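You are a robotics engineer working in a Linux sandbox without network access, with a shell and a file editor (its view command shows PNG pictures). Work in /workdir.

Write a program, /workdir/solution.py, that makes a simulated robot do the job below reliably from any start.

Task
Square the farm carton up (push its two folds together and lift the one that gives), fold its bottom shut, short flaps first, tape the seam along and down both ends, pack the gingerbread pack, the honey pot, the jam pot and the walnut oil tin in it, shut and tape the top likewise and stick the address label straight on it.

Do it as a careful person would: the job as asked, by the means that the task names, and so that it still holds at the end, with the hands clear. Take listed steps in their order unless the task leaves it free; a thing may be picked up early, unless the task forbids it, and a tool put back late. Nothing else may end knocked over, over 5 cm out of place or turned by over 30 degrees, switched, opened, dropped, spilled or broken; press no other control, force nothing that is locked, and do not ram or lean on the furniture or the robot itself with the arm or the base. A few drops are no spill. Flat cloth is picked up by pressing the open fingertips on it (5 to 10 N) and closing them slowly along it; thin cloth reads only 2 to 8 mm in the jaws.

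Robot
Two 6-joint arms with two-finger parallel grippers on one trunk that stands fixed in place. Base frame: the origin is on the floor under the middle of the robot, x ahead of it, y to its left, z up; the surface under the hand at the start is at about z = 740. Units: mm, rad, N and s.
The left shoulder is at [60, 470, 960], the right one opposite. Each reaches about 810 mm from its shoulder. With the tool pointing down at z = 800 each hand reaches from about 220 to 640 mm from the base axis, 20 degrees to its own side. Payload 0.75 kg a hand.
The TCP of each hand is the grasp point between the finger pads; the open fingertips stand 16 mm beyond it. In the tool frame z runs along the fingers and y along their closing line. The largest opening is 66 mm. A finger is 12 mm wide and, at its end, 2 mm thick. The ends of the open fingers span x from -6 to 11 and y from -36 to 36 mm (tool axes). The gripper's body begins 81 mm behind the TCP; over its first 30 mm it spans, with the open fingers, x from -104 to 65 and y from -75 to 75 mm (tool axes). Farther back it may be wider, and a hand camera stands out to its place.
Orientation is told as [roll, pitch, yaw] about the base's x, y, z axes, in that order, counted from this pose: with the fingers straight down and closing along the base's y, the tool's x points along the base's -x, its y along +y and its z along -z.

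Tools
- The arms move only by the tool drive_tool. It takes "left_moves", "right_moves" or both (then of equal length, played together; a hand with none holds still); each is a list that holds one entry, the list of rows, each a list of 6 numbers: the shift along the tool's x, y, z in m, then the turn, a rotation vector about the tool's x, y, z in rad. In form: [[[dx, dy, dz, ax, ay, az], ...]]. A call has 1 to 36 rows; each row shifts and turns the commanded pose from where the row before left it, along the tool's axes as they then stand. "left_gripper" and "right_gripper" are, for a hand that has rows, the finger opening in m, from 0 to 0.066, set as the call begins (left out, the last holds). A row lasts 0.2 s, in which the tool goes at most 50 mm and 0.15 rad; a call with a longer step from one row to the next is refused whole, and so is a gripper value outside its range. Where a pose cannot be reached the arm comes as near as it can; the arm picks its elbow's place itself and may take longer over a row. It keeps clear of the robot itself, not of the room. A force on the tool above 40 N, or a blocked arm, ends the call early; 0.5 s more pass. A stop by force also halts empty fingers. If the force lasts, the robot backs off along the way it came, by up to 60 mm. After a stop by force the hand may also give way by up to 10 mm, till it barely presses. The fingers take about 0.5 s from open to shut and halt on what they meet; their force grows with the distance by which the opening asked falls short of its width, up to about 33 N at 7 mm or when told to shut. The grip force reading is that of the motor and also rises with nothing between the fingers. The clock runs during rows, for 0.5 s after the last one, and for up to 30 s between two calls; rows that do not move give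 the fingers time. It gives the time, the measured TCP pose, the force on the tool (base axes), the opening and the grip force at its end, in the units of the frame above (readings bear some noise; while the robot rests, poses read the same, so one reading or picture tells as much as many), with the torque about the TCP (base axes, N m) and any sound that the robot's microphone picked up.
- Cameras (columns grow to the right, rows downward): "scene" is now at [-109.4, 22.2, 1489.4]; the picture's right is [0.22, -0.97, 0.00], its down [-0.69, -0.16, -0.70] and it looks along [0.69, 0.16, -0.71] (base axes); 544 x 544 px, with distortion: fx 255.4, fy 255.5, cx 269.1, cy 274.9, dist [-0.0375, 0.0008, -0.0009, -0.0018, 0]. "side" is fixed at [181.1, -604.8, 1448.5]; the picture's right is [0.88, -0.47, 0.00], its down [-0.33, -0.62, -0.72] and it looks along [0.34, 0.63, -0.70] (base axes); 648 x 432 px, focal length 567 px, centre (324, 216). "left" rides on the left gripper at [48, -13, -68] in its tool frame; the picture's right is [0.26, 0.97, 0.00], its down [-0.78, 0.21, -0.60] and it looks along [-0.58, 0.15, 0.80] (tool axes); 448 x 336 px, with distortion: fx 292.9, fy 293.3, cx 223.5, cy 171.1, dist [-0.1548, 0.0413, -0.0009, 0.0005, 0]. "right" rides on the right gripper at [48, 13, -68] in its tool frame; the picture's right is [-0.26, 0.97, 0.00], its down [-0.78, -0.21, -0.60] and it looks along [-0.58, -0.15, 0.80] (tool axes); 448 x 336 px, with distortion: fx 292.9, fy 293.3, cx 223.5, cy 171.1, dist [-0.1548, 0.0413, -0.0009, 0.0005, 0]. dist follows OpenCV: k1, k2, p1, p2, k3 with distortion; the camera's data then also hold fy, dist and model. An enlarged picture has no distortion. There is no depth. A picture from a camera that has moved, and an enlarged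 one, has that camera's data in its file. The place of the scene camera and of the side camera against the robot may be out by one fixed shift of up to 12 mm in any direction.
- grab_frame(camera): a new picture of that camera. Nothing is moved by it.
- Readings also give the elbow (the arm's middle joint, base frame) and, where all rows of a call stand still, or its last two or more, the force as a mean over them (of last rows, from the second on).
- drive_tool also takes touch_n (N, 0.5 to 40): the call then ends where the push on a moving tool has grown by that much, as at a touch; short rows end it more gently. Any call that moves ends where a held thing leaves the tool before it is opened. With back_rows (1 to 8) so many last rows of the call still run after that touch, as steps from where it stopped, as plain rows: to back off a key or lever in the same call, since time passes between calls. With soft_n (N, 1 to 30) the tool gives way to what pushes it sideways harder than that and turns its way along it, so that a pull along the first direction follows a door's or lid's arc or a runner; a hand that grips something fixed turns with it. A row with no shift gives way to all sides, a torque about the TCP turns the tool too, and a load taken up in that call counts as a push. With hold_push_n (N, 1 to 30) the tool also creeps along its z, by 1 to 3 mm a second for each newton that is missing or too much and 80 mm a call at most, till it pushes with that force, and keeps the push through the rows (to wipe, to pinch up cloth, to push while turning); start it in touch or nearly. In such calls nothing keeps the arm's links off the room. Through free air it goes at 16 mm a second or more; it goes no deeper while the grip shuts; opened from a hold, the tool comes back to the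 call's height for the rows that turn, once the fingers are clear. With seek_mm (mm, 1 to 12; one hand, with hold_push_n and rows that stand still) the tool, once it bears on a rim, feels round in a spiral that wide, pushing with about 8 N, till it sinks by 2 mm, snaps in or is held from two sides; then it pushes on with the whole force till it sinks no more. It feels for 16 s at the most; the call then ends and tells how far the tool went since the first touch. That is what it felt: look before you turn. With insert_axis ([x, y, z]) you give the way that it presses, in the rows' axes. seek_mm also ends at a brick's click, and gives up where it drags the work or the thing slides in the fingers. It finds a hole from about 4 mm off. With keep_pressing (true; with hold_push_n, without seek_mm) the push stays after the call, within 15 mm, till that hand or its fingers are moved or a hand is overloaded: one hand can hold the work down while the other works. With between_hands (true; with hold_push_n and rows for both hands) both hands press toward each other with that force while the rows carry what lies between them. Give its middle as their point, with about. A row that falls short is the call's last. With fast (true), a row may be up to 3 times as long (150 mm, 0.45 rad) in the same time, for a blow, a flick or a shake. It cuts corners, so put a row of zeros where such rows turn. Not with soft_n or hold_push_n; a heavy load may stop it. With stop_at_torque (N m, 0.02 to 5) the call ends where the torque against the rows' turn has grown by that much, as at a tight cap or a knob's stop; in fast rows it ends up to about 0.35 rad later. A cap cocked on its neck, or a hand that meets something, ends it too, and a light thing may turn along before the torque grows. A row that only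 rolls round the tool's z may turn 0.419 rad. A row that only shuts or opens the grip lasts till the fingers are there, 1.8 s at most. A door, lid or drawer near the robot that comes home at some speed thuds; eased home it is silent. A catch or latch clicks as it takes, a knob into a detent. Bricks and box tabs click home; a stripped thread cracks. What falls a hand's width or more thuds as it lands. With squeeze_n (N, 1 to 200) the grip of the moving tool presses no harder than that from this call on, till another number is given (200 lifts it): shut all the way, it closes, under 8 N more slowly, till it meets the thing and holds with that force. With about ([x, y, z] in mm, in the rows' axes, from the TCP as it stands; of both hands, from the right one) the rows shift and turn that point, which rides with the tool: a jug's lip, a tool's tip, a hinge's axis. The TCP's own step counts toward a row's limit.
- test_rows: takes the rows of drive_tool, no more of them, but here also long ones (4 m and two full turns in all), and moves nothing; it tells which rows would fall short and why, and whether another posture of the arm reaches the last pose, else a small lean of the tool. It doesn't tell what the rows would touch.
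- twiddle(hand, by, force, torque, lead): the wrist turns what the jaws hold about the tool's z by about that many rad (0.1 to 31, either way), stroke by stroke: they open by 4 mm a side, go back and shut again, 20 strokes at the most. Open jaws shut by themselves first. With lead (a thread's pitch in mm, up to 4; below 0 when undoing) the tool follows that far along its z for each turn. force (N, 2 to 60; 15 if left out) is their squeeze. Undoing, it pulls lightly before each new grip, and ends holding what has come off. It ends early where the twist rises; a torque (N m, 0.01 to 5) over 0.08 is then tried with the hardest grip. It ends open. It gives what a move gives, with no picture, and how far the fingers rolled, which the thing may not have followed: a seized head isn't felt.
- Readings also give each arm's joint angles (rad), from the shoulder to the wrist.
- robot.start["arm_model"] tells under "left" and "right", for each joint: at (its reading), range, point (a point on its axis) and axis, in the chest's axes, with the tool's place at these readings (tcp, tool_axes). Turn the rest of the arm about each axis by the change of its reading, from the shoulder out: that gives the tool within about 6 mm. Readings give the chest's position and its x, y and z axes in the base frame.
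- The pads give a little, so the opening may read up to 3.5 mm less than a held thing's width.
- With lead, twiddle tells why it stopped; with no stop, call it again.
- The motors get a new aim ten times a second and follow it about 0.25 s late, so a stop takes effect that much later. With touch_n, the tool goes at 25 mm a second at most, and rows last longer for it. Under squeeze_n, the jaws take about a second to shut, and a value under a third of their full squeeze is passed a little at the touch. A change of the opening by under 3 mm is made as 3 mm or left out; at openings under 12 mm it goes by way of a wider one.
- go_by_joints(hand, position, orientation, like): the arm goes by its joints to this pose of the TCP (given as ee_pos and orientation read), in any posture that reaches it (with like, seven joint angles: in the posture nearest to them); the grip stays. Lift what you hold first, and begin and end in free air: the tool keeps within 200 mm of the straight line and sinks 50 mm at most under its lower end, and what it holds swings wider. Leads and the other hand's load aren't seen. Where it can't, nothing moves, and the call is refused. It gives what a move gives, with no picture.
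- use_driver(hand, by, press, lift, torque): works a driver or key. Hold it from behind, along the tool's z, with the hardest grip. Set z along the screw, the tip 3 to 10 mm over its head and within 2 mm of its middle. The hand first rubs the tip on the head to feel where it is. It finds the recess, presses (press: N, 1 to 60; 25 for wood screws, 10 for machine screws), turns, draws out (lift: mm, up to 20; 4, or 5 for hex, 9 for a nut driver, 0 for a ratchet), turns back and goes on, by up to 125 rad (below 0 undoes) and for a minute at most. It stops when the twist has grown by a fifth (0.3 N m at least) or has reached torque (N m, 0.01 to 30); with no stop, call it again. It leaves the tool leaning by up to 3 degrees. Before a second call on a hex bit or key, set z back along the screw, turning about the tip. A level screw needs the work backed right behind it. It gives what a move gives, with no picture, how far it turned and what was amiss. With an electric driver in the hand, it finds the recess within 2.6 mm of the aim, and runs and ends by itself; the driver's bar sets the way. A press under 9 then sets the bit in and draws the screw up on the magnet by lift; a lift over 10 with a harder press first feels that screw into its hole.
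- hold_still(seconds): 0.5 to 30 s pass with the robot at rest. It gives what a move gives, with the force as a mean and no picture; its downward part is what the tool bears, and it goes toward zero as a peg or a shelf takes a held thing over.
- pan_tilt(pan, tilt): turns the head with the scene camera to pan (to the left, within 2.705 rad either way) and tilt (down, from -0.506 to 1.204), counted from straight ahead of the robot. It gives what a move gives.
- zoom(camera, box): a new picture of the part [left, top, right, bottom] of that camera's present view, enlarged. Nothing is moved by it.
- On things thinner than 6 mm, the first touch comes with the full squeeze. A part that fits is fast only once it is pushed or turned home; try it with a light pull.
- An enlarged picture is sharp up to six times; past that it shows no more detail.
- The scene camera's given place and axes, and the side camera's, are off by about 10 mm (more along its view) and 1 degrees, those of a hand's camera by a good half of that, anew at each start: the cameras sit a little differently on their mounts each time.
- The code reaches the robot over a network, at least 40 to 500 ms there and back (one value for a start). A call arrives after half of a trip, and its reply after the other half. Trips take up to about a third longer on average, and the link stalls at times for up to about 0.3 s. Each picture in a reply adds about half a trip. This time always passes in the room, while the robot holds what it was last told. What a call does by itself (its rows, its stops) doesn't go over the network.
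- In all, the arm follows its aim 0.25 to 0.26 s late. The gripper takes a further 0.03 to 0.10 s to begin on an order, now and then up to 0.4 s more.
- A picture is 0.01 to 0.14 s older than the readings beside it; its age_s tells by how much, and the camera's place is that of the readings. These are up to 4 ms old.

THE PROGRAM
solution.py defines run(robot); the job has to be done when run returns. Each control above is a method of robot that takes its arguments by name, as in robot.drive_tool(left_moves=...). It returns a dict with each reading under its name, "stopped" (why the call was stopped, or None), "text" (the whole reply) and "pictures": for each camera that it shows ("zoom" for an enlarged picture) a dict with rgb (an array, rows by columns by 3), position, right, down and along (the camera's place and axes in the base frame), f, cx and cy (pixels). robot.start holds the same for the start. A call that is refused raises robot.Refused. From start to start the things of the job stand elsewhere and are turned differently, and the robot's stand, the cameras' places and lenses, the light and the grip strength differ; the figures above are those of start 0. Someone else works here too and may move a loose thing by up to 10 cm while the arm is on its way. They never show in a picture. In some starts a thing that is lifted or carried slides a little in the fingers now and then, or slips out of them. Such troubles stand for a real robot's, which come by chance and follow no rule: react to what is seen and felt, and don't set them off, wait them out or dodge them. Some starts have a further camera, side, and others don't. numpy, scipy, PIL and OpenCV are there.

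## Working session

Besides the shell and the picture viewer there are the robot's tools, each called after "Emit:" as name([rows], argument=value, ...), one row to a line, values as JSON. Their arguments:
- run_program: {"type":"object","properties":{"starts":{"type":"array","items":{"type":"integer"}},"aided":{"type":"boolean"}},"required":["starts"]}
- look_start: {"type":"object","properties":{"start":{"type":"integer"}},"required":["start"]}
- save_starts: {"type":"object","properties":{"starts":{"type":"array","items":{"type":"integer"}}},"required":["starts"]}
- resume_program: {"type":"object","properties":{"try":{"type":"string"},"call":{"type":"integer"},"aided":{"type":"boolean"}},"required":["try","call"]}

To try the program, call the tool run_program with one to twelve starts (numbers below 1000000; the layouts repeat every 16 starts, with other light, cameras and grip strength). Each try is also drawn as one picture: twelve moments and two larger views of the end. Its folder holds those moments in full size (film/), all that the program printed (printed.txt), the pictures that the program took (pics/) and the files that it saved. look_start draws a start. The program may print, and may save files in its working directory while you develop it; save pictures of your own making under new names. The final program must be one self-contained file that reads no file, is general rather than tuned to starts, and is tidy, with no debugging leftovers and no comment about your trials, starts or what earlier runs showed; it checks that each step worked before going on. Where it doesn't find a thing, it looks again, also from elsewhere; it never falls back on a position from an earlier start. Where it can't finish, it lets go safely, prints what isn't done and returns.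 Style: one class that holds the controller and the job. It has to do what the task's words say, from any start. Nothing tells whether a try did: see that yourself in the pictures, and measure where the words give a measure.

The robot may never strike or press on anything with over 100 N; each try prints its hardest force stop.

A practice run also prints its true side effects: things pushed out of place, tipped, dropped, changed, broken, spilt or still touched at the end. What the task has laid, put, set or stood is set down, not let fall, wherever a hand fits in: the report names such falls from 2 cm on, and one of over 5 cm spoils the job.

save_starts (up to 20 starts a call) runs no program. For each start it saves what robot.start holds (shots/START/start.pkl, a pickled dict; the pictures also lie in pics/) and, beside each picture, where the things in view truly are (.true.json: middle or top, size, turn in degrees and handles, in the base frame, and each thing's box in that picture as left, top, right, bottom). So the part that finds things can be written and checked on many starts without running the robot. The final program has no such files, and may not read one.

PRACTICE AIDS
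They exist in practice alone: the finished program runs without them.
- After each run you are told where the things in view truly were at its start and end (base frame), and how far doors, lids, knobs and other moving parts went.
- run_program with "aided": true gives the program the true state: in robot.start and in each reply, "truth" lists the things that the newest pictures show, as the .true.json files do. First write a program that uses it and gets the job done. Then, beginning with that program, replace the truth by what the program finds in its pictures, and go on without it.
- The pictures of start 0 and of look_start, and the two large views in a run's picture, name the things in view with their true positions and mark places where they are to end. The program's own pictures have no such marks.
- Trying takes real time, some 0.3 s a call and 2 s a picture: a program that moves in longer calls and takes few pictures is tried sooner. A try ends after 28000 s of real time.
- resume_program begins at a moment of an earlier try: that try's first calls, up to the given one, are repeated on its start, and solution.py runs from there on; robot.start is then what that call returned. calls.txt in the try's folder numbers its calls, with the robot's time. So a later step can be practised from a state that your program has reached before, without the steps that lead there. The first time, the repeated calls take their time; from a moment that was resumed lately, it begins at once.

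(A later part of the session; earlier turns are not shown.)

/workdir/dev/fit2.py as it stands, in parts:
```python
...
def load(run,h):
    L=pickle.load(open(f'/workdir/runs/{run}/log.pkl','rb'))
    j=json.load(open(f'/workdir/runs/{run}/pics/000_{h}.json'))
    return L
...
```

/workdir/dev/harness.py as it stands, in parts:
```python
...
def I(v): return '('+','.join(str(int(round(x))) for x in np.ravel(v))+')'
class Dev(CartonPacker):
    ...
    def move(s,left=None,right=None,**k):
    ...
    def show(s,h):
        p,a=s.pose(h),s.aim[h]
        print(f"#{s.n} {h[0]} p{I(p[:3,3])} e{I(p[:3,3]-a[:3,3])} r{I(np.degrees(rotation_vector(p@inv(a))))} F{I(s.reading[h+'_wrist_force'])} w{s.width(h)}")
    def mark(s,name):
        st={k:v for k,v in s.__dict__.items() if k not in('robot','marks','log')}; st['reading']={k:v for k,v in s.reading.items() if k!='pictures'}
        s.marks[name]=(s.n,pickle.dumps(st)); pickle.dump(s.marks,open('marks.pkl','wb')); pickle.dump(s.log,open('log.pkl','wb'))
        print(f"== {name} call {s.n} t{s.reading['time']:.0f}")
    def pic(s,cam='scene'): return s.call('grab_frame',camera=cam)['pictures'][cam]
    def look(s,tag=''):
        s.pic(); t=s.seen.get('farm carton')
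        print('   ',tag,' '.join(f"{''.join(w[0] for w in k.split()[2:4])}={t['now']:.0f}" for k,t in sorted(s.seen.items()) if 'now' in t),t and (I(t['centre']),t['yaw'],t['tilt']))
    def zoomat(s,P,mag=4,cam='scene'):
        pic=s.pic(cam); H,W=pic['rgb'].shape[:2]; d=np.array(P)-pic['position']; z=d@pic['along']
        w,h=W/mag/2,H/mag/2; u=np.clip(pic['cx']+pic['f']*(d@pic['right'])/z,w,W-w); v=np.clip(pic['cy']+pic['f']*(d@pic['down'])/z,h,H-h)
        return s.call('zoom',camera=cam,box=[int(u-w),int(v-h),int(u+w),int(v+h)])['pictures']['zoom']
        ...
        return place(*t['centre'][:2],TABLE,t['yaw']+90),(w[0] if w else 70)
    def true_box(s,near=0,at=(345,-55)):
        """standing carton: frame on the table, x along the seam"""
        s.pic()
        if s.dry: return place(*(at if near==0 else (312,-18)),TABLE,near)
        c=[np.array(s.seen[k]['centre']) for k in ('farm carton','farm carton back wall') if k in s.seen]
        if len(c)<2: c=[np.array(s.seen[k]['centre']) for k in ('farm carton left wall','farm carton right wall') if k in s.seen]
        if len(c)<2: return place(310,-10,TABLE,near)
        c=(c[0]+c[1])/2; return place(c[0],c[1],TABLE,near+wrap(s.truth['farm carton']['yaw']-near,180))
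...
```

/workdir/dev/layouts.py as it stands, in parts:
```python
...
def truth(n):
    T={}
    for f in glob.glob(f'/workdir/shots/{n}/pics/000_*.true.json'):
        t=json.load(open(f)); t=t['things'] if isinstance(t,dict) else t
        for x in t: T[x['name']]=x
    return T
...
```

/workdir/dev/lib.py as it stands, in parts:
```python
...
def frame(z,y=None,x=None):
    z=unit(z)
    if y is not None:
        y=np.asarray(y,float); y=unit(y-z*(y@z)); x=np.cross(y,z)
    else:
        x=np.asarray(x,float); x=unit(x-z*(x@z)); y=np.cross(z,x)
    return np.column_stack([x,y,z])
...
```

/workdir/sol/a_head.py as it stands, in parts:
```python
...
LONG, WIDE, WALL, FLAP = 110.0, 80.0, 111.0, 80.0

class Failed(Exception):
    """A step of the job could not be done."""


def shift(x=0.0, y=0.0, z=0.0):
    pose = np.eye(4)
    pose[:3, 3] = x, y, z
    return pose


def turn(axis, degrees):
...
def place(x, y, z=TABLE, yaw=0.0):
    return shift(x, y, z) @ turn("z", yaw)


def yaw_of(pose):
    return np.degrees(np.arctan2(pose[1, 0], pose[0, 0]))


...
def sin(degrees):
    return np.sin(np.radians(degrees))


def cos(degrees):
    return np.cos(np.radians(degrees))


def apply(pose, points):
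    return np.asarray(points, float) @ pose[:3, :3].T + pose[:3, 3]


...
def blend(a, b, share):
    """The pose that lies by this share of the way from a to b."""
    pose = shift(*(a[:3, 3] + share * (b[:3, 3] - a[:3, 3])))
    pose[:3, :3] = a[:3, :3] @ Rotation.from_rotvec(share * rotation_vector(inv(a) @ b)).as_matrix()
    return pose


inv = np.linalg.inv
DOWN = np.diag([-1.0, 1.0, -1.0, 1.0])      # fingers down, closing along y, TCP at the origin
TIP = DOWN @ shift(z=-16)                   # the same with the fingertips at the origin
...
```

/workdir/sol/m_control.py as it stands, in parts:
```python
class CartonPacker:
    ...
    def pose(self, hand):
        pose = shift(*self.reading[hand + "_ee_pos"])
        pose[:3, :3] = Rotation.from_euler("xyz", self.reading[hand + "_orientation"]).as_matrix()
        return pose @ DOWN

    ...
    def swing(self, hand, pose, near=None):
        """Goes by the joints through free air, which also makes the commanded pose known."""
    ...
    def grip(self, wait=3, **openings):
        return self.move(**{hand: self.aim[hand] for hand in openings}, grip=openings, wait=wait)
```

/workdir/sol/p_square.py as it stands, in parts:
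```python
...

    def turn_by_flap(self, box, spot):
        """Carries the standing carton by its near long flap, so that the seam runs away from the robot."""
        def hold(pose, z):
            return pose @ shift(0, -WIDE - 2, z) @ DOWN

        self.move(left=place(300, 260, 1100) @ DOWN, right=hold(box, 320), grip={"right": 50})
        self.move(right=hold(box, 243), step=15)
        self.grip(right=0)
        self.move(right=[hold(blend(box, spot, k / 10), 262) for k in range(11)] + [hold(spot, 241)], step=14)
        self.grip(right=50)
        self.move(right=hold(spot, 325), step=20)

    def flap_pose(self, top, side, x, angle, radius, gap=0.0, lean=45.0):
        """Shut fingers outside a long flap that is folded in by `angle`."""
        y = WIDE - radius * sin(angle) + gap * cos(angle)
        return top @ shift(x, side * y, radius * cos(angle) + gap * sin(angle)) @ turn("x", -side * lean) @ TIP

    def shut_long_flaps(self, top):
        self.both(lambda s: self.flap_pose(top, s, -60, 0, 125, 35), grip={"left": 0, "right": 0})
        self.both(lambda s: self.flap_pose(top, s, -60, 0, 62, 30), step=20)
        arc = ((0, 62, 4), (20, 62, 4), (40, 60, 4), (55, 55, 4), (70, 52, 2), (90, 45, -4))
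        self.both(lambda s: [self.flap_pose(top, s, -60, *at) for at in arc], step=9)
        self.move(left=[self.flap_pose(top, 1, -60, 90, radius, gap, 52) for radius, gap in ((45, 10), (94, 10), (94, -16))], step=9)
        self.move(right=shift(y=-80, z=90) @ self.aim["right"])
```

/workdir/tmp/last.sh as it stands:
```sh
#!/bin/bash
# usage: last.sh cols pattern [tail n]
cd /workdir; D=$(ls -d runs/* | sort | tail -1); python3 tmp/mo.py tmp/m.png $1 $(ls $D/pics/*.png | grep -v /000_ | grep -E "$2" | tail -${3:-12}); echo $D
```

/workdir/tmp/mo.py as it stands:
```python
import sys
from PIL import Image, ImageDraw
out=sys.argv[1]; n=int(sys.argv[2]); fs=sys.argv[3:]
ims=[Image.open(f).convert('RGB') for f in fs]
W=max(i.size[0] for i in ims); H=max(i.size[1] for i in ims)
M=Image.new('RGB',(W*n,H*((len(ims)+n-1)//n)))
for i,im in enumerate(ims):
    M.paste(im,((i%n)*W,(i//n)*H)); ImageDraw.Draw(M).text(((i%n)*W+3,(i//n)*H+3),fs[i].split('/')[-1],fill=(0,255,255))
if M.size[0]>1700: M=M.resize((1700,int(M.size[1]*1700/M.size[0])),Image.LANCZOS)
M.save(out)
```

View /workdir/tmp/m.png

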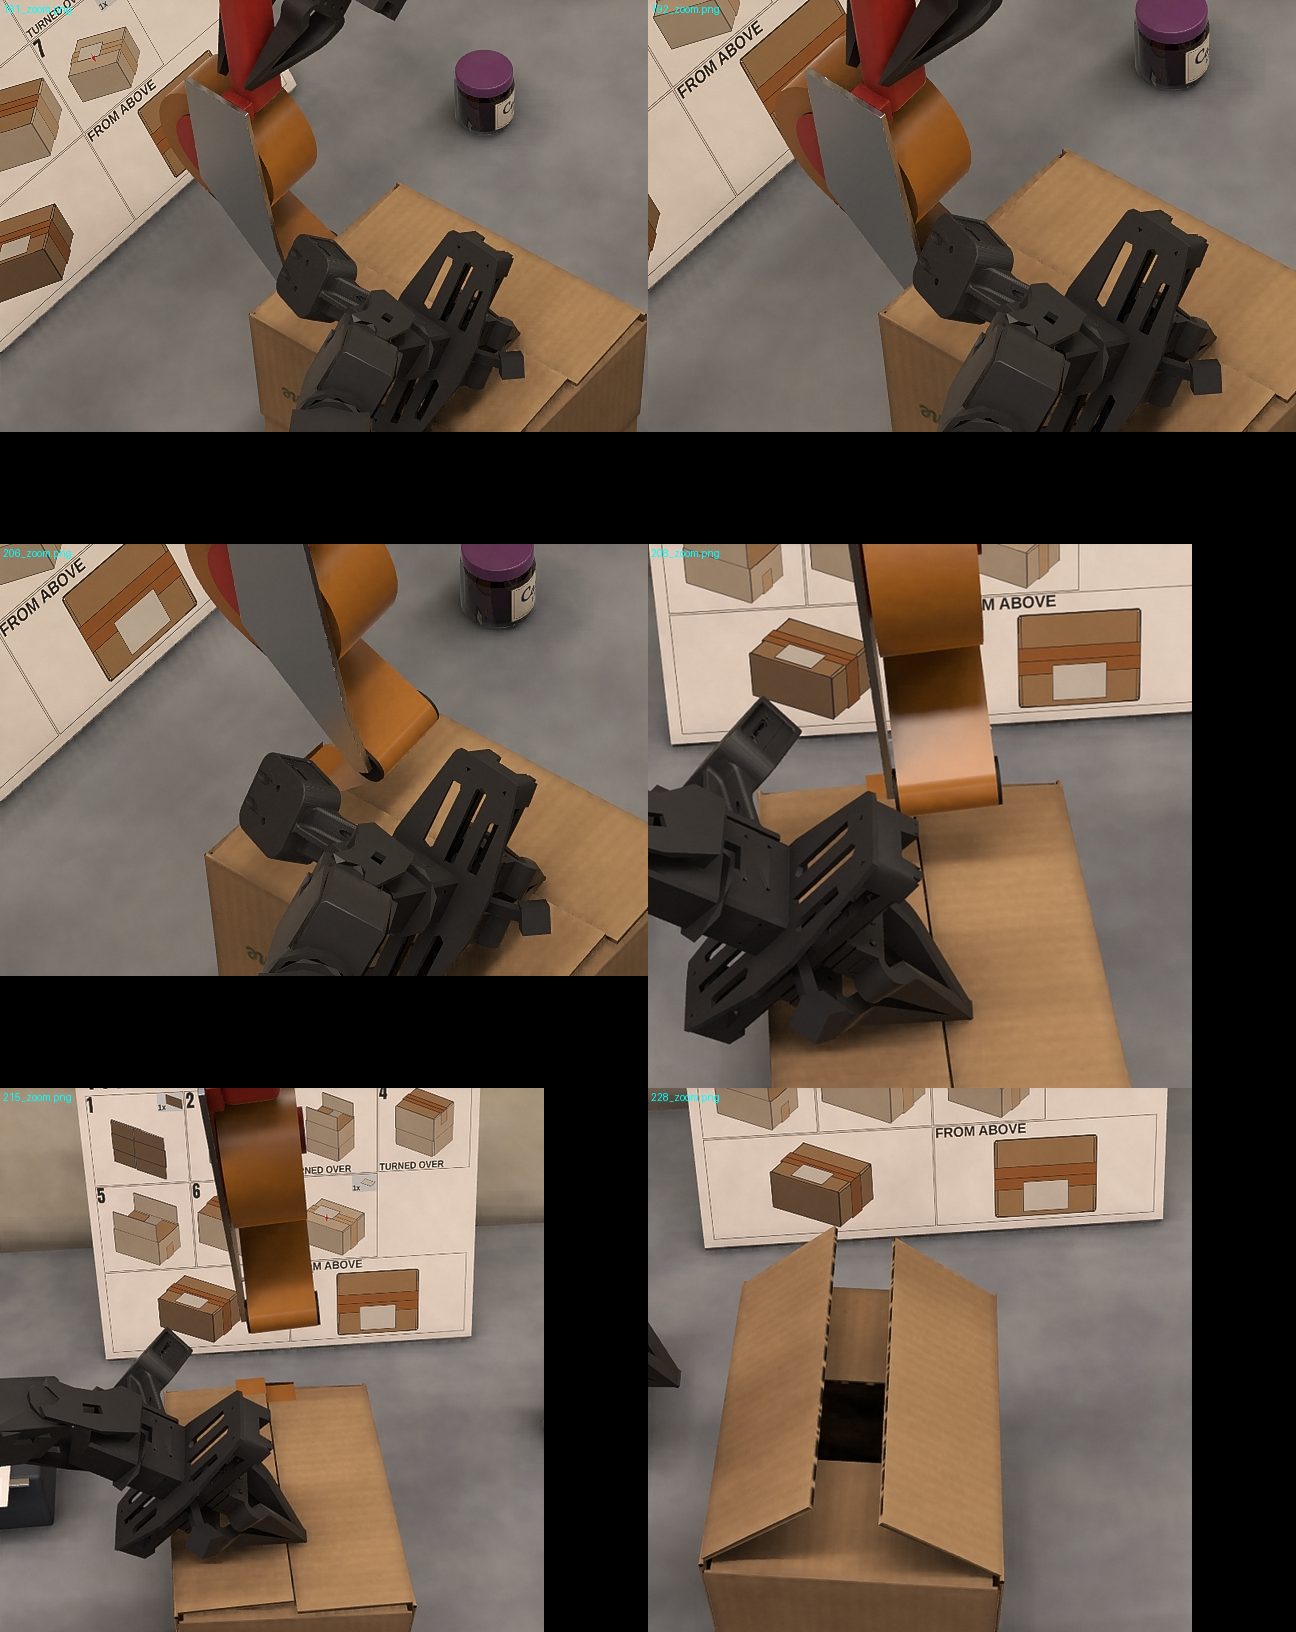

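```bash
cd /workdir; python3 - <<'E'
s=open('sol/p_square.py').read()
i=s.index('    def turn_by_flap')
s=s[:i]+'''    def turn_by_flap(self, box, spot):
        """Carries the standing carton by its near long flap, so that the seam runs away from the robot."""
        def hold(pose, z):
            return pose @ shift(0, -WIDE - 2, z) @ DOWN

        self.move(left=place(300, 260, 1100) @ DOWN, right=hold(box, 320), grip={"right": 50})
        self.move(right=hold(box, 243), step=15)
        self.grip(right=0)
        self.move(right=[hold(blend(box, spot, k / 10), 262) for k in range(11)] + [hold(spot, 243)], step=14)

    def flap_pose(self, top, side, x, angle, radius, gap=0.0, lean=45.0):
        """Shut fingers outside a long flap that is folded in by `angle`."""
        y = WIDE - radius * sin(angle) + gap * cos(angle)
        return top @ shift(x, side * y, radius * cos(angle) + gap * sin(angle)) @ turn("x", -side * lean) @ TIP

    def shut_long_flaps(self, top):
        """Shuts the left flap while the right hand still has the right one, then that one too."""
        def tips(side, *path):
            return [self.flap_pose(top, side, -70, *at) for at in path]

        self.move(left=tips(1, (30, 110, 60)), grip={"left": 0})
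        self.move(left=tips(1, (35, 58, 20)), step=20)
        self.move(left=tips(1, (50, 56, 4), (70, 52, 2), (90, 48, 0), (90, 48, -18)), step=9)
        self.grip(right=50)
        self.move(right=shift(z=75) @ self.aim["right"], step=20)
        self.move(right=tips(-1, (0, 115, 40)), grip={"right": 0})
        self.move(right=tips(-1, (0, 62, 25)), step=20)
        self.move(right=tips(-1, (0, 62, 4), (20, 62, 4), (40, 60, 4), (55, 55, 4), (70, 50, 2), (90, 42, -10)), step=9)
        self.hold_seam(top)

    def hold_seam(self, top):
        """The left fingers lie across the seam and keep both long flaps down; the right hand leaves."""
        self.move(left=[self.flap_pose(top, 1, x, 90, radius, gap, 55)
                        for x, radius, gap in ((-70, 48, 14), (-80, 94, 14), (-80, 94, -22))], step=9)
        self.move(right=[shift(z=25) @ self.aim["right"], shift(y=-100, z=100) @ self.aim["right"]])
'''
open('sol/p_square.py','w').write(s)
open('sol/r_tape.py','w').write('''
    # ---------------------------------------------------------------- the tape gun

    def take_gun(self, gun):
        """`gun` lies in the roller, its x from the handle to the roller, its y toward the roll."""
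        grasp = gun @ shift(*GUN_GRASP) @ shift(z=-3) @ turn("y", -30) @ DOWN
        self.swing("right", shift(z=170) @ grasp)
        self.move(right=shift(z=60) @ grasp, grip={"right": 56})
        self.move(right=grasp, step=12)
        self.grip(right=0, wait=4)
        self.load["right"] = GUN_LOAD
        self.move(right=shift(z=50) @ grasp, step=10)
        self.move(right=shift(z=200) @ grasp, step=20)
        self.gun_grip = shift(*GUN_GRASP) @ turn("y", -41) @ DOWN

    def gun_pose(self, top, x, z, steep, y=0.0):
        """The tool pose with the roller at (x, z) over the seam and the gun raised by `steep`."""
        return top @ shift(x, y, z) @ turn("y", steep) @ turn("x", 90) @ self.gun_grip

    def regard_roller(self, roller):
        """Turns the gun, as it is thought to lie in the hand, to where its roller is seen."""
        seen = apply(inv(self.pose("right")), roller)
        gun = inv(self.gun_grip)
        gun[:3, :3] = Rotation.align_vectors([seen], [gun[:3, 3]])[0].as_matrix() @ gun[:3, :3]
        gun[:3, 3] = seen
        self.gun_grip = inv(gun)
''')
s=open('sol/a_head.py').read()
s=s.replace('''

class Failed''','''
# The tape gun: where it is held, from its roller, and its weight (kg) with its place in the tool frame.
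GUN_GRASP, GUN_LOAD, ROLLER = (-196, 33, 0), (0.45, (-55, 10, 45)), 12.5


class Failed''')
open('sol/a_head.py','w').write(s)
s=open('dev/harness.py').read()
s+='''    def true_gun(s):
        s.pic(); t=s.truth.get('red tape gun',{'yaw':5,'centre':[419,-513,769]})
        if s.dry: t={'yaw':5,'centre':[419,-513,769]}
        return place(*t['centre'],t['yaw'])@shift(141,-50)
    def true_roller(s,top=None,pic=True):
        if pic: s.pic()
        t=s.seen.get('red tape gun'); est=(s.pose('right')@inv(s.gun_grip))[:3,3]
        if s.dry or not t: print('    gun unseen'); return est
        c=np.array(t['centre']); h=np.array(t['handles'][0])-c
        al=np.degrees(np.arctan2(h[2],-h[0])+np.arctan2(17,93))
        p=apply(shift(*c)@turn('y',al),(141,0,-50)); p[1]=c[1]-h[1]*141/93
        print('    roller',I(p if top is None else apply(inv(top),p)),'-est',I(p-est),'al',round(al),'side',h[1]); return p
    def true_top(s): return s.true_box(0)@shift(z=192)
'''
open('dev/harness.py','w').write(s)
E
dev/b 12 <<'E'
def run(robot):
    d=Dev(robot,'046_start12','locked'); d.verbose=1
    d.swing('left',place(300,260,1100)@DOWN)
    d.turn_by_flap(d.true_box(-90),place(345,-55,yaw=4)); d.look()
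    top=d.true_top(); print(I(top[:3,3]),yaw_of(top))
    d.shut_long_flaps(top); d.look(); d.show('left'); d.mark('shut')
    top=d.true_top(); print(I(top[:3,3]),yaw_of(top))
    d.verbose=2
    g=d.true_gun(); print(I(g[:3,3]))
    d.take_gun(g); d.zoomat(d.pose('right')[:3,3],3)
    d.move(right=[d.gun_pose(top,170,70,45,-260),d.gun_pose(top,160,50,75,-90),d.gun_pose(top,155,30,86)],step=25,wait=1)
    d.regard_roller(d.true_roller(top)); d.move(right=d.gun_pose(top,150,20,86),step=10,wait=1); d.true_roller(top)
    d.zoomat(apply(top,(130,0,50)),4); d.pic('right'); d.mark('gun')
E
```

```text
DRY FAIL Failed("the right hand can't reach [ 519.  -55. 1160.]") ['run:d.move(right=[d.gun_pose(top,170,70,45,-260),d.gun_pose(top,160,50,75,', "move:show=k.pop('show',False); ok=super().move(left,right,**k)", 'move:states = {hand: self.plan_rows(hand, poses + poses[-1:] * wait)']
resume 046_start12 82
```

```bash
cd /workdir
dev/b 12 <<'E'
def run(robot):
    d=Dev(robot,'046_start12','locked'); d.verbose=1
    d.swing('left',place(300,260,1100)@DOWN)
    d.turn_by_flap(d.true_box(-90),place(312,-28,yaw=4)); d.look()
    top=d.true_top(); print(I(top[:3,3]),yaw_of(top))
    if d.dry: top=place(315,-30,932)
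    d.shut_long_flaps(top); d.look(); d.show('left'); d.mark('shut')
    top=d.true_top(); print(I(top[:3,3]),yaw_of(top))
    if d.dry: top=place(315,-30,932)
    d.verbose=2
    g=d.true_gun(); print(I(g[:3,3]))
    d.take_gun(g); d.zoomat(d.pose('right')[:3,3],3)
    d.move(right=[d.gun_pose(top,170,40,45,-260),d.gun_pose(top,155,25,70,-120),d.gun_pose(top,145,20,80)],step=25,wait=1)
    d.regard_roller(d.true_roller(top)); d.move(right=d.gun_pose(top,145,15,80),step=10,wait=1); d.true_roller(top)
    d.zoomat(apply(top,(130,0,50)),4); d.pic('right'); d.mark('gun')
E
sed -i "s/def true_box(s,near=0,at=(345,-55))/def true_box(s,near=0,at=(315,-30))/" dev/harness.py
```

```text
dry ok
resume 046_start12 82
```

Emit:
resume_program(try="046_start12", call=82, aided=true)

```text
start 12: the program ran to its end; ended at 239 s after 36 calls; force stops 0; side effects: fp carton front bottom is still touched; fp gun is still touched; fp carton back bottom is still touched; picture: runs/047_start12/film.png
truly, at the start (base frame, mm): farm carton middle [400.0, -40.0, 742.0], turned -90.0 degrees; gingerbread pack middle [360.0, 322.0, 761.0], turned -69.0 degrees; farm carton inside top [350.0, -40.0, 823.0], turned -90.0 degrees; honey pot middle [310.0, -380.0, 769.0], turned -90.0 degrees; jam pot middle [384.0, -382.0, 769.0], turned -62.0 degrees; walnut oil tin middle [252.0, 181.0, 774.0], turned 102.0 degrees; address label middle [498.0, 200.0, 815.0], turned -90.0 degrees; label feeder middle [531.0, 200.0, 777.0], turned -90.0 degrees; farm carton left wall middle [400.0, -10.0, 748.0], turned to 2.0 degrees (shut 90.0, open 0.0); farm carton left bottom flap middle [308.0, -10.0, 748.0], turned to 0.0 degrees (shut 90.0, open 0.0); farm carton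 left top flap middle [492.0, -10.0, 748.0], turned to 0.0 degrees (shut 90.0, open 0.0); farm carton front bottom flap middle [304.0, -40.0, 742.0], turned to 0.0 degrees (shut 90.0, open 0.0); farm carton front top flap middle [496.0, -40.0, 742.0], turned to 0.0 degrees (shut 90.0, open 0.0); farm carton back bottom flap middle [304.0, -200.0, 751.0], turned to 0.0 degrees (shut 90.0, open 0.0); farm carton back wall middle [400.0, -200.0, 751.0], turned to 178.0 degrees (shut 90.0, open 0.0); farm carton back top flap middle [496.0, -200.0, 751.0], turned to 0.0 degrees (shut 90.0, open 0.0)
truly, at the end (base frame, mm): farm carton middle [315.0, -117.0, 878.0], turned 0.0 degrees; gingerbread pack middle [360.0, 322.0, 761.0], turned -69.0 degrees; farm carton inside top [313.0, -36.0, 927.0], turned 0.0 degrees; honey pot middle [310.0, -380.0, 769.0], turned -90.0 degrees; jam pot middle [559.0, -379.0, 769.0], turned -63.0 degrees; walnut oil tin middle [252.0, 181.0, 774.0], turned 102.0 degrees; address label middle [498.0, 200.0, 815.0], turned -90.0 degrees; farm carton left bottom flap middle [245.0, -37.0, 929.0], turned to 90.0 degrees (shut 90.0, open 0.0); farm carton left wall middle [205.0, -36.0, 876.0], turned to 87.7 degrees (shut 90.0, open 0.0); red tape gun middle [487.0, -34.0, 1098.0], turned 17.0 degrees; farm carton front bottom flap middle [313.0, -77.0, 933.0], turned to 90.3 degrees (shut 90.0, open 0.0); farm carton back bottom flap middle [319.0, 6.0, 935.0], turned to 88.6 degrees (shut 90.0, open 0.0); farm carton back wall middle [320.0, 46.0, 878.0], turned to 92.2 degrees (shut 90.0, open 0.0); farm carton right bottom flap middle [387.0, -34.0, 931.0], turned to 90.0 degrees (shut 90.0, open 0.0); farm carton left top flap middle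 [207.0, -36.0, 784.0], turned to 0.0 degrees (shut 90.0, open 0.0); farm carton front top flap middle [316.0, -115.0, 782.0], turned to 3.2 degrees (shut 90.0, open 0.0)
truly, parts that move: farm carton left wall turns from 90 (shut) to 0 (open) degrees: 2 at the start, 2 to 88.3 on the way, 87.7 at the end; farm carton left bottom flap turns from 90 (shut) to 0 (open) degrees: 0 at the start, 0 to 117.9 on the way, 90 at the end; farm carton left top flap turns from 90 (shut) to 0 (open) degrees: 0 at the start, 0 to 0 on the way, 0 at the end; farm carton front bottom flap turns from 90 (shut) to 0 (open) degrees: 0 at the start, -2.2 to 90.3 on the way, 90.3 at the end; farm carton front top flap turns from 90 (shut) to 0 (open) degrees: 0 at the start, 0 to 3.4 on the way, 3.2 at the end; farm carton back bottom flap turns from 90 (shut) to 0 (open) degrees: 0 at the start, -1.5 to 90.3 on the way, 88.6 at the end; farm carton back wall turns from 90 (shut) to 0 (open) degrees: 178 at the start, 91.7 to 178 on the way, 92.2 at the end; farm carton back top flap turns from 90 (shut) to 0 (open) degrees: 0 at the start, -0.9 to 1.2 on the way, -0.9 at the end
     bb=38 bw=92 fb=1 ft=1 lb=84 lt=0 lw=88 rb=88 rw=88 ('(316,-113,877)', 0.0, 90)
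(318,-31,932) 0.0
     bb=89 bt=-1 bw=92 fb=90 ft=3 lb=90 lt=0 lw=88 rb=90 ('(314,-117,878)', 0.0, 90)
#101 l p(236,-38,946) e(-2,-6,27) r(-3,0,0) F(-1,2,19) w0.0
== shut call 101 t217
(316,-36,932) 0.0
(564,-551,769)
#105 r p(364,-536,825) e(-2,-2,-1) r(0,0,0) F(1,-1,2) w56.1
#106 r p(362,-536,764) e(-3,-1,-2) r(0,1,0) F(-3,1,5) w56.1
#107 r p(364,-536,765) e(-1,-2,-1) r(0,0,-1) F(-2,2,6) w21.8
#108 r p(367,-536,817) e(1,-1,1) r(0,0,-1) F(2,-1,-7) w21.7
#109 r p(370,-536,969) e(4,-1,3) r(1,-1,-1) F(2,-1,-10) w21.7
#112 r p(457,-31,1154) e(-3,4,4) r(2,0,0) F(-12,-9,-12) w21.7
    roller (132,-8,18) -est (-9,-18,-6) al 83 side 4.0
#114 r p(460,-32,1156) e(0,3,4) r(2,1,0) F(14,11,2) w21.7
    roller (144,6,19) -est (2,-3,0) al 81 side -3.0
== gun call 118 t238
```

```bash
cd /workdir; tmp/last.sh 3 'zoom|right' 3
```

```text
runs/047_start12
```

View /workdir/tmp/m.png

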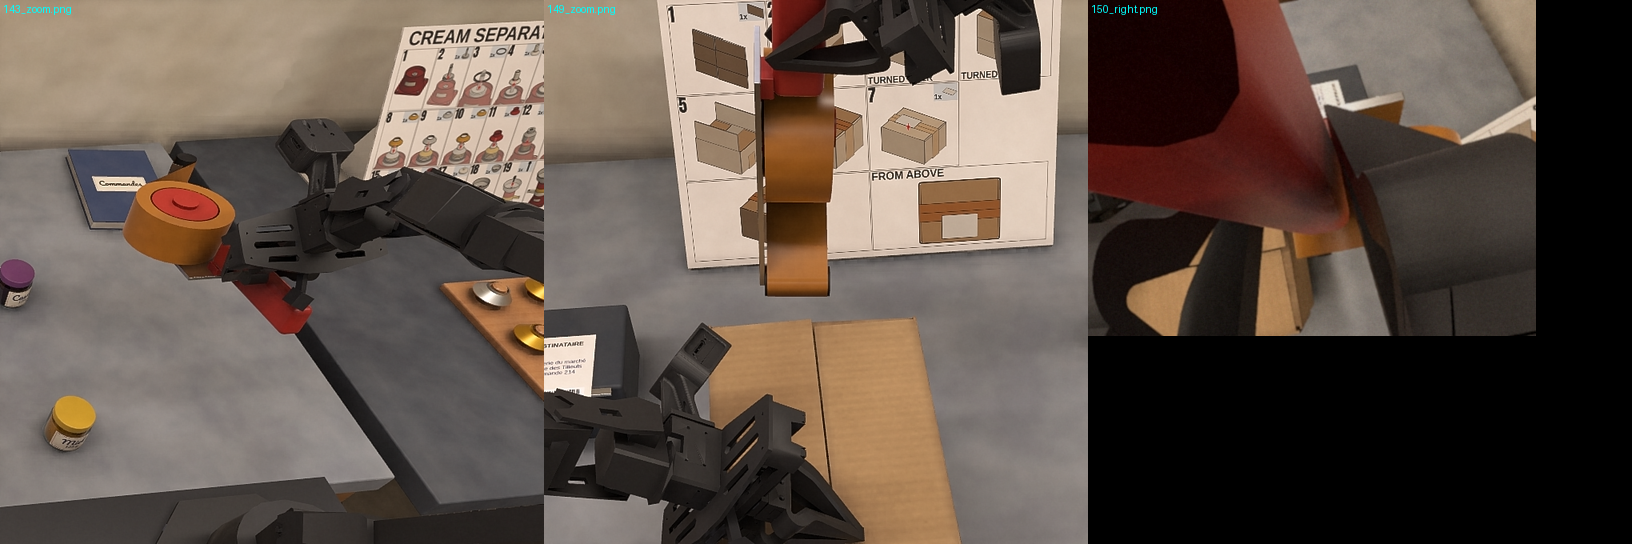

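```bash
cd /workdir
dev/b 12 <<'E'
def run(robot):
    d=Dev(robot,'047_start12','gun'); d.verbose=2
    top=d.true_top(); print(I(top[:3,3]),yaw_of(top))
    if d.dry: top=place(315,-30,932)
    def go(*path,**k):
        d.move(right=[d.gun_pose(top,*p) for p in path],**k); d.true_roller(top)
    go((145,-55,87),step=12)
    go((116,-55,87),step=5,wait=1)
    go((116,-5,87),step=6)
    go((119,10,86),(112,15,84),(100,10,82),step=4)
    go((85,7,80),(20,7,80),step=7); d.zoomat(apply(top,(70,0,0)),5)
    go((-25,7,80),step=7); d.zoomat(apply(top,(40,0,0)),5); d.zoomat(apply(top,(60,0,0)),4,'side'); d.look(); d.mark('half')
    d.move(left=[d.flap_pose(top,1,-80,90,r,g,55) for r,g in ((90,10),(80,25))],step=7); d.look()
    d.move(left=[d.flap_pose(top,1,-60,90,r,g,55) for r,g in ((30,25),(30,-16))],step=9); d.look(); d.zoomat(apply(top,(0,0,0)),5); d.mark('half2')
E
```

```text
dry ok
resume 047_start12 118
```

Emit:
resume_program(try="047_start12", call=118, aided=true)

```text
start 12: the program ran to its end; ended at 264 s after 26 calls; force stops 0; side effects: fp carton front bottom is still touched; fp gun is still touched; fp carton back bottom is still touched; picture: runs/048_start12/film.png
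truly, at the start (base frame, mm): farm carton middle [400.0, -40.0, 742.0], turned -90.0 degrees; gingerbread pack middle [360.0, 322.0, 761.0], turned -69.0 degrees; farm carton inside top [350.0, -40.0, 823.0], turned -90.0 degrees; honey pot middle [310.0, -380.0, 769.0], turned -90.0 degrees; jam pot middle [384.0, -382.0, 769.0], turned -62.0 degrees; walnut oil tin middle [252.0, 181.0, 774.0], turned 102.0 degrees; address label middle [498.0, 200.0, 815.0], turned -90.0 degrees; label feeder middle [531.0, 200.0, 777.0], turned -90.0 degrees; farm carton left wall middle [400.0, -10.0, 748.0], turned to 2.0 degrees (shut 90.0, open 0.0); farm carton left bottom flap middle [308.0, -10.0, 748.0], turned to 0.0 degrees (shut 90.0, open 0.0); farm carton left top flap middle [492.0, -10.0, 748.0], turned to 0.0 degrees (shut 90.0, open 0.0); farm carton front bottom flap middle [304.0, -40.0, 742.0], turned to 0.0 degrees (shut 90.0, open 0.0); farm carton front top flap middle [496.0, -40.0, 742.0], turned to 0.0 degrees (shut 90.0, open 0.0); farm carton back bottom flap middle [304.0, -200.0, 751.0], turned to 0.0 degrees (shut 90.0, open 0.0); farm carton back wall middle [400.0, -200.0, 751.0], turned to 178.0 degrees (shut 90.0, open 0.0); farm carton back top flap middle [496.0, -200.0, 751.0], turned to 0.0 degrees (shut 90.0, open 0.0)
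truly, at the end (base frame, mm): farm carton middle [335.0, -57.0, 876.0], turned 0.0 degrees; gingerbread pack middle [360.0, 322.0, 761.0], turned -69.0 degrees; farm carton inside top [335.0, 24.0, 926.0], turned 0.0 degrees; honey pot middle [310.0, -380.0, 769.0], turned -90.0 degrees; jam pot middle [559.0, -379.0, 769.0], turned -63.0 degrees; walnut oil tin middle [252.0, 181.0, 774.0], turned 102.0 degrees; address label middle [498.0, 200.0, 815.0], turned -90.0 degrees; farm carton left bottom flap middle [267.0, 23.0, 928.0], turned to 90.0 degrees (shut 90.0, open 0.0); farm carton left wall middle [226.0, 25.0, 876.0], turned to 87.6 degrees (shut 90.0, open 0.0); red tape gun middle [318.0, -36.0, 1100.0], turned 18.0 degrees; farm carton front bottom flap middle [335.0, -17.0, 932.0], turned to 90.3 degrees (shut 90.0, open 0.0); farm carton back bottom flap middle [341.0, 66.0, 933.0], turned to 88.5 degrees (shut 90.0, open 0.0); farm carton back wall middle [341.0, 106.0, 876.0], turned to 92.4 degrees (shut 90.0, open 0.0); farm carton right bottom flap middle [409.0, 26.0, 928.0], turned to 90.0 degrees (shut 90.0, open 0.0); farm carton left top flap middle [226.0, 25.0, 784.0], turned to 0.0 degrees (shut 90.0, open 0.0); farm carton front top flap middle [335.0, -54.0, 780.0], turned to 4.3 degrees (shut 90.0, open 0.0)
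truly, parts that move: farm carton left wall turns from 90 (shut) to 0 (open) degrees: 2 at the start, 2 to 88.2 on the way, 87.6 at the end; farm carton left bottom flap turns from 90 (shut) to 0 (open) degrees: 0 at the start, 0 to 90 on the way, 90 at the end; farm carton left top flap turns from 90 (shut) to 0 (open) degrees: 0 at the start, 0 to 0 on the way, 0 at the end; farm carton front bottom flap turns from 90 (shut) to 0 (open) degrees: 0 at the start, -1.4 to 90.3 on the way, 90.3 at the end; farm carton front top flap turns from 90 (shut) to 0 (open) degrees: 0 at the start, 0 to 4.3 on the way, 4.3 at the end; farm carton back bottom flap turns from 90 (shut) to 0 (open) degrees: 0 at the start, 0 to 90.3 on the way, 88.5 at the end; farm carton back wall turns from 90 (shut) to 0 (open) degrees: 178 at the start, 91.8 to 178 on the way, 92.4 at the end; farm carton back top flap turns from 90 (shut) to 0 (open) degrees: 0 at the start, -2.1 to 2.3 on the way, -2.1 at the end
(318,-36,932) 0.0
#120 r p(487,-32,1082) e(1,3,1) r(2,1,-1) F(-8,-4,-6) w21.7
    roller (143,9,-53) -est (1,-3,0) al 88 side -4.0
#122 r p(461,-34,1086) e(4,1,6) r(2,-1,0) F(17,10,-1) w21.7
    roller (125,7,-50) -est (1,-1,-1) al 86 side -4.0
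#124 r p(459,-34,1136) e(2,2,6) r(2,-1,0) F(-9,-8,-9) w21.7
    roller (124,5,0) -est (2,-3,-1) al 86 side -3.0
#126 r p(422,-31,1155) e(-1,4,8) r(2,0,0) F(13,9,2) w21.7
    roller (101,7,17) -est (3,-3,-1) al 82 side -3.0
#128 r p(336,-32,1153) e(0,3,9) r(2,0,0) F(9,7,3) w21.7
    roller (23,8,15) -est (3,-2,-1) al 79 side -4.0
#132 r p(292,-33,1152) e(1,2,8) r(2,0,0) F(7,8,3) w21.7
    roller (-21,7,15) -est (3,-2,0) al 79 side -4.0
     bb=89 bt=-0 bw=92 fb=90 lb=90 lt=0 lw=88 rb=90 ('(316,-116,876)', 1.0, 90)
== half call 138 t256
  #139 ['heard: rip']
#139 l p(236,-20,954) e(-1,3,-12) r(1,1,0) F(5,-12,-10) w0.0
     bb=85 bt=2 bw=92 fb=85 lb=90 lt=0 lw=88 rb=90 ('(313,-99,877)', -1.0, 90)
#141 l p(258,23,946) e(0,-5,21) r(-3,0,1) F(-3,1,18) w0.0
     bb=88 bt=-2 bw=92 fb=90 lb=90 lt=0 lw=88 rb=90 ('(335,-57,876)', 0.0, 90)
== half2 call 144 t263
```

```bash
cd /workdir; tmp/last.sh 2 'zoom' 4
```

```text
runs/048_start12
```

View /workdir/tmp/m.png

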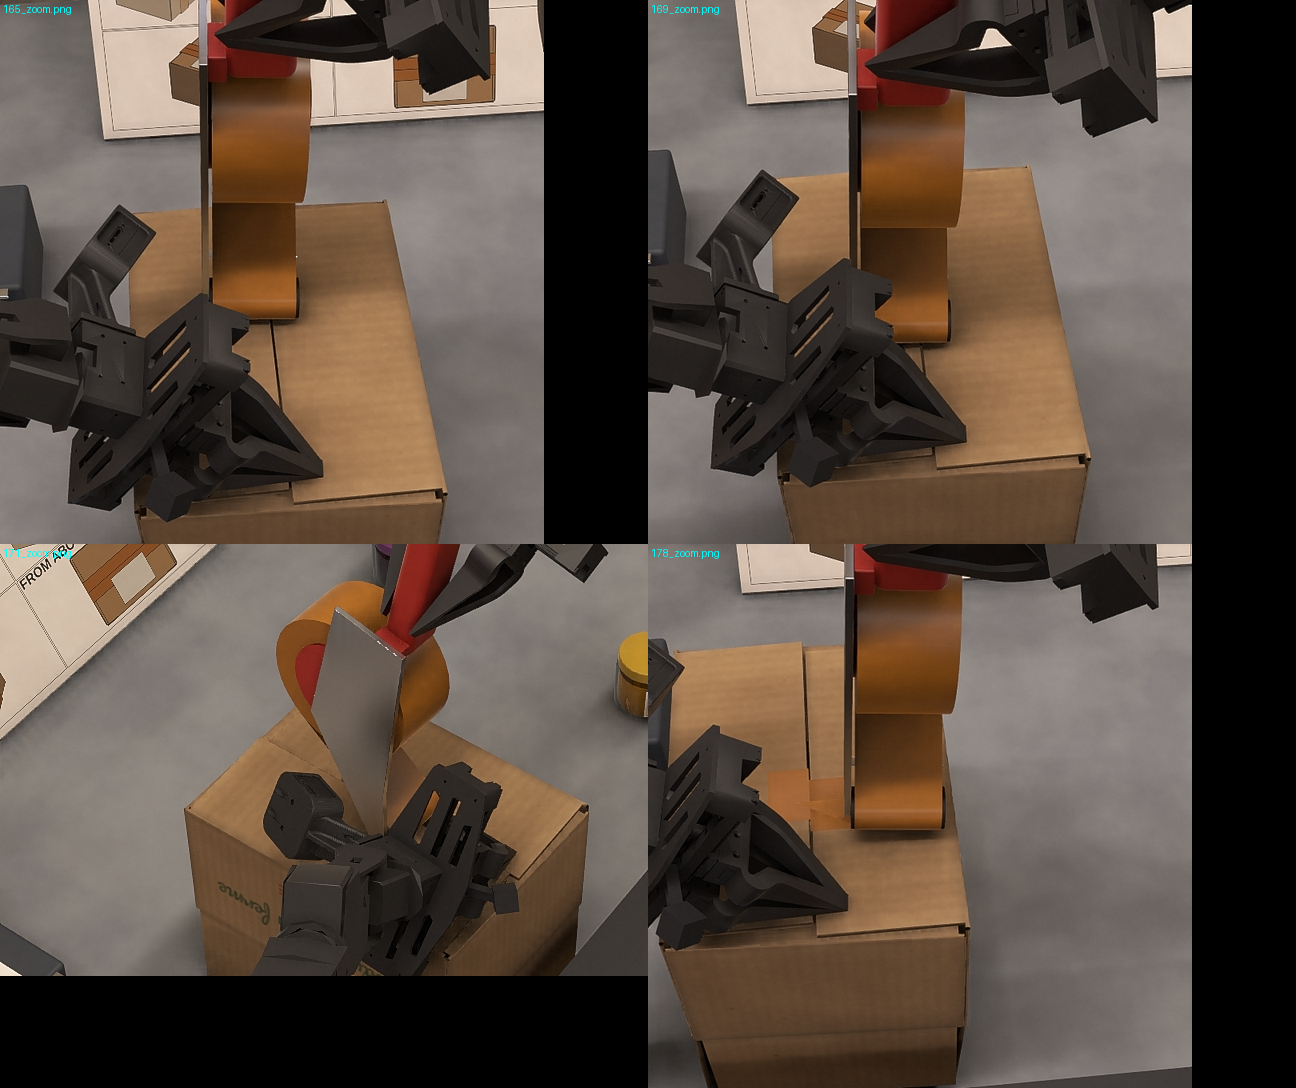

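```bash
cd /workdir; dev/b 12 <<'E'
def run(robot):
    d=Dev(robot,'047_start12','gun'); d.verbose=2
    top=d.true_top(); print(I(top[:3,3]),yaw_of(top))
    if d.dry: top=place(315,-30,932)
    def go(*path,**k):
        d.move(right=[d.gun_pose(top,*p,-7) for p in path],**k); d.true_roller(top)
    go((145,-55,89),step=12)
    go((110,-55,89),step=5,wait=1)
    go((102,-55,89),step=5,wait=1)
    go((102,-40,89),step=5)
    go((94,-40,89),step=5,wait=1)
    go((94,-25,89),step=5)
    go((100,-8,89),step=6)
    go((115,6,86),(114,14,84),(100,8,82),step=4)
    go((85,2,80),(70,2,80),step=5)
    go((70,-3,80),(50,-3,80),step=5)
    go((50,-9,80),(30,-9,80),step=5)
    go((-25,-9,80),step=7); d.look(); d.mark('half')
    d.move(left=[d.flap_pose(top,1,-80,90,r,g,55) for r,g in ((94,10),(90,45))],step=9); d.look()
    d.move(left=[d.flap_pose(top,1,-60,90,r,g,55) for r,g in ((30,45),(30,25))],step=12); d.look()
    d.move(right=d.gun_pose(top,-25,30,60,-7),step=12); d.look(); d.zoomat(apply(top,(0,0,0)),5);d.zoomat(apply(top,(60,0,0)),4,'side')
E
```

```text
dry ok
resume 047_start12 118
```

Emit:
resume_program(try="047_start12", call=118, aided=true)

```text
start 12: the program ran to its end; ended at 273 s after 36 calls; force stops 0; side effects: fp carton front bottom is still touched; fp gun is still touched; picture: runs/049_start12/film.png
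truly, at the start (base frame, mm): farm carton middle [400.0, -40.0, 742.0], turned -90.0 degrees; gingerbread pack middle [360.0, 322.0, 761.0], turned -69.0 degrees; farm carton inside top [350.0, -40.0, 823.0], turned -90.0 degrees; honey pot middle [310.0, -380.0, 769.0], turned -90.0 degrees; jam pot middle [384.0, -382.0, 769.0], turned -62.0 degrees; walnut oil tin middle [252.0, 181.0, 774.0], turned 102.0 degrees; address label middle [498.0, 200.0, 815.0], turned -90.0 degrees; label feeder middle [531.0, 200.0, 777.0], turned -90.0 degrees; farm carton left wall middle [400.0, -10.0, 748.0], turned to 2.0 degrees (shut 90.0, open 0.0); farm carton left bottom flap middle [308.0, -10.0, 748.0], turned to 0.0 degrees (shut 90.0, open 0.0); farm carton left top flap middle [492.0, -10.0, 748.0], turned to 0.0 degrees (shut 90.0, open 0.0); farm carton front bottom flap middle [304.0, -40.0, 742.0], turned to 0.0 degrees (shut 90.0, open 0.0); farm carton front top flap middle [496.0, -40.0, 742.0], turned to 0.0 degrees (shut 90.0, open 0.0); farm carton back bottom flap middle [304.0, -200.0, 751.0], turned to 0.0 degrees (shut 90.0, open 0.0); farm carton back wall middle [400.0, -200.0, 751.0], turned to 178.0 degrees (shut 90.0, open 0.0); farm carton back top flap middle [496.0, -200.0, 751.0], turned to 0.0 degrees (shut 90.0, open 0.0)
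truly, at the end (base frame, mm): farm carton middle [305.0, -76.0, 883.0], turned -19.0 degrees; gingerbread pack middle [360.0, 322.0, 761.0], turned -69.0 degrees; honey pot middle [310.0, -380.0, 769.0], turned -90.0 degrees; jam pot middle [559.0, -379.0, 769.0], turned -63.0 degrees; walnut oil tin middle [252.0, 181.0, 774.0], turned 102.0 degrees; address label middle [498.0, 200.0, 815.0], turned -90.0 degrees; farm carton left bottom flap middle [271.0, 22.0, 938.0], turned to 90.0 degrees (shut 90.0, open 0.0); farm carton left wall middle [230.0, 38.0, 889.0], turned to 87.7 degrees (shut 90.0, open 0.0); red tape gun middle [272.0, -39.0, 1113.0], turned 13.0 degrees; farm carton front bottom flap middle [322.0, -38.0, 938.0], turned to 90.3 degrees (shut 90.0, open 0.0); farm carton back bottom flap middle [355.0, 37.0, 939.0], turned to 89.1 degrees (shut 90.0, open 0.0); farm carton back wall middle [365.0, 77.0, 883.0], turned to 92.3 degrees (shut 90.0, open 0.0); farm carton left top flap middle [225.0, 40.0, 797.0], turned to 0.0 degrees (shut 90.0, open 0.0); farm carton right bottom flap middle [406.0, -23.0, 930.0], turned to 90.0 degrees (shut 90.0, open 0.0); farm carton front top flap middle [300.0, -73.0, 786.0], turned to 0.4 degrees (shut 90.0, open 0.0); farm carton back top flap middle [360.0, 78.0, 786.0], turned to 1.0 degrees (shut 90.0, open 0.0)
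truly, parts that move: farm carton left wall turns from 90 (shut) to 0 (open) degrees: 2 at the start, 2 to 87.8 on the way, 87.7 at the end; farm carton left bottom flap turns from 90 (shut) to 0 (open) degrees: 0 at the start, 0 to 90 on the way, 90 at the end; farm carton left top flap turns from 90 (shut) to 0 (open) degrees: 0 at the start, 0 to 0 on the way, 0 at the end; farm carton front bottom flap turns from 90 (shut) to 0 (open) degrees: 0 at the start, 0 to 90.3 on the way, 90.3 at the end; farm carton front top flap turns from 90 (shut) to 0 (open) degrees: 0 at the start, 0 to 0.4 on the way, 0.4 at the end; farm carton back bottom flap turns from 90 (shut) to 0 (open) degrees: 0 at the start, 0 to 89.1 on the way, 89.1 at the end; farm carton back wall turns from 90 (shut) to 0 (open) degrees: 178 at the start, 92.2 to 178 on the way, 92.3 at the end; farm carton back top flap turns from 90 (shut) to 0 (open) degrees: 0 at the start, -1.4 to 1.2 on the way, 1 at the end
(318,-36,932) 0.0
#120 r p(492,-39,1086) e(-1,4,7) r(2,1,0) F(-13,-7,-9) w21.7
    roller (142,3,-48) -est (0,-2,0) al 90 side -4.0
  #122 ['heard: rip']
#122 r p(464,-42,1086) e(6,0,6) r(2,-2,0) F(18,9,0) w21.7
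    roller (126,-1,-51) -est (4,-2,-2) al 86 side -4.0
#124 r p(457,-43,1087) e(7,0,7) r(2,-2,0) F(17,8,-1) w22.1
    roller (125,-2,-50) -est (9,-2,-2) al 84 side -4.0
#126 r p(456,-43,1100) e(6,0,6) r(2,-2,0) F(6,2,-10) w22.1
    roller (124,-2,-37) -est (10,-1,-2) al 84 side -4.0
#128 r p(449,-44,1100) e(7,-1,6) r(2,-2,0) F(15,8,-2) w22.5
    roller (124,-3,-38) -est (15,-1,-3) al 83 side -4.0
  #130 ['heard: rip']
#130 r p(448,-43,1118) e(6,-1,8) r(2,-2,0) F(4,-1,-10) w22.5
    roller (123,-3,-20) -est (16,-1,-2) al 82 side -4.0
#132 r p(452,-41,1132) e(4,1,5) r(2,-1,0) F(-9,-7,-10) w22.5
    roller (123,0,-7) -est (16,-1,-3) al 84 side -4.0
  #134 ['heard: rip']
#134 r p(427,-42,1156) e(4,0,11) r(2,-2,0) F(15,8,3) w21.8
    roller (116,0,17) -est (6,1,-2) al 79 side -5.0
  #136 ['heard: rip']
#136 r p(387,-41,1154) e(1,1,15) r(2,-1,0) F(8,6,4) w22.0
    roller (83,9,14) -est (9,7,-3) al 77 side -9.0
  #138 ['heard: rip']
#138 r p(366,-42,1153) e(0,0,19) r(3,-1,0) F(8,6,6) w22.0
    roller (62,7,14) -est (7,3,-2) al 77 side -8.0
  #140 ['heard: rip']
#140 r p(346,-43,1153) e(0,-1,25) r(3,-2,0) F(8,4,8) w22.0
    roller (47,7,14) -est (9,2,-2) al 75 side -9.0
  #142 ['heard: rip, rip']
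#142 r p(291,-43,1153) e(0,-1,25) r(3,-2,0) F(6,5,9) w22.0
    roller (-7,7,14) -est (10,3,-2) al 75 side -9.0
     bb=89 bt=-0 bw=92 fb=90 lb=90 lt=0 lw=88 rb=90 ('(316,-116,876)', 1.0, 90)
== half call 144 t264
#145 l p(236,-29,962) e(-2,3,-24) r(3,0,-1) F(0,-3,-18) w0.0
     bb=89 bt=1 bw=92 fb=90 lb=90 lt=0 lw=88 rb=90 ('(308,-110,883)', -2.0, 90)
#147 l p(254,28,961) e(-4,0,-5) r(1,0,-1) F(-2,-2,2) w0.0
     bb=89 bw=92 fb=90 ft=0 lb=90 lt=0 lw=88 rb=90 ('(301,-77,883)', -19.0, 90)
#149 r p(223,-41,1156) e(2,2,2) r(1,-1,0) F(4,10,1) w22.3
     bb=89 bt=1 bw=92 fb=90 ft=0 lb=90 lt=0 lw=88 rb=90 ('(305,-76,883)', -19.0, 90)
```

```bash
cd /workdir; tmp/last.sh 2 'zoom' 2
```

```text
runs/049_start12
```

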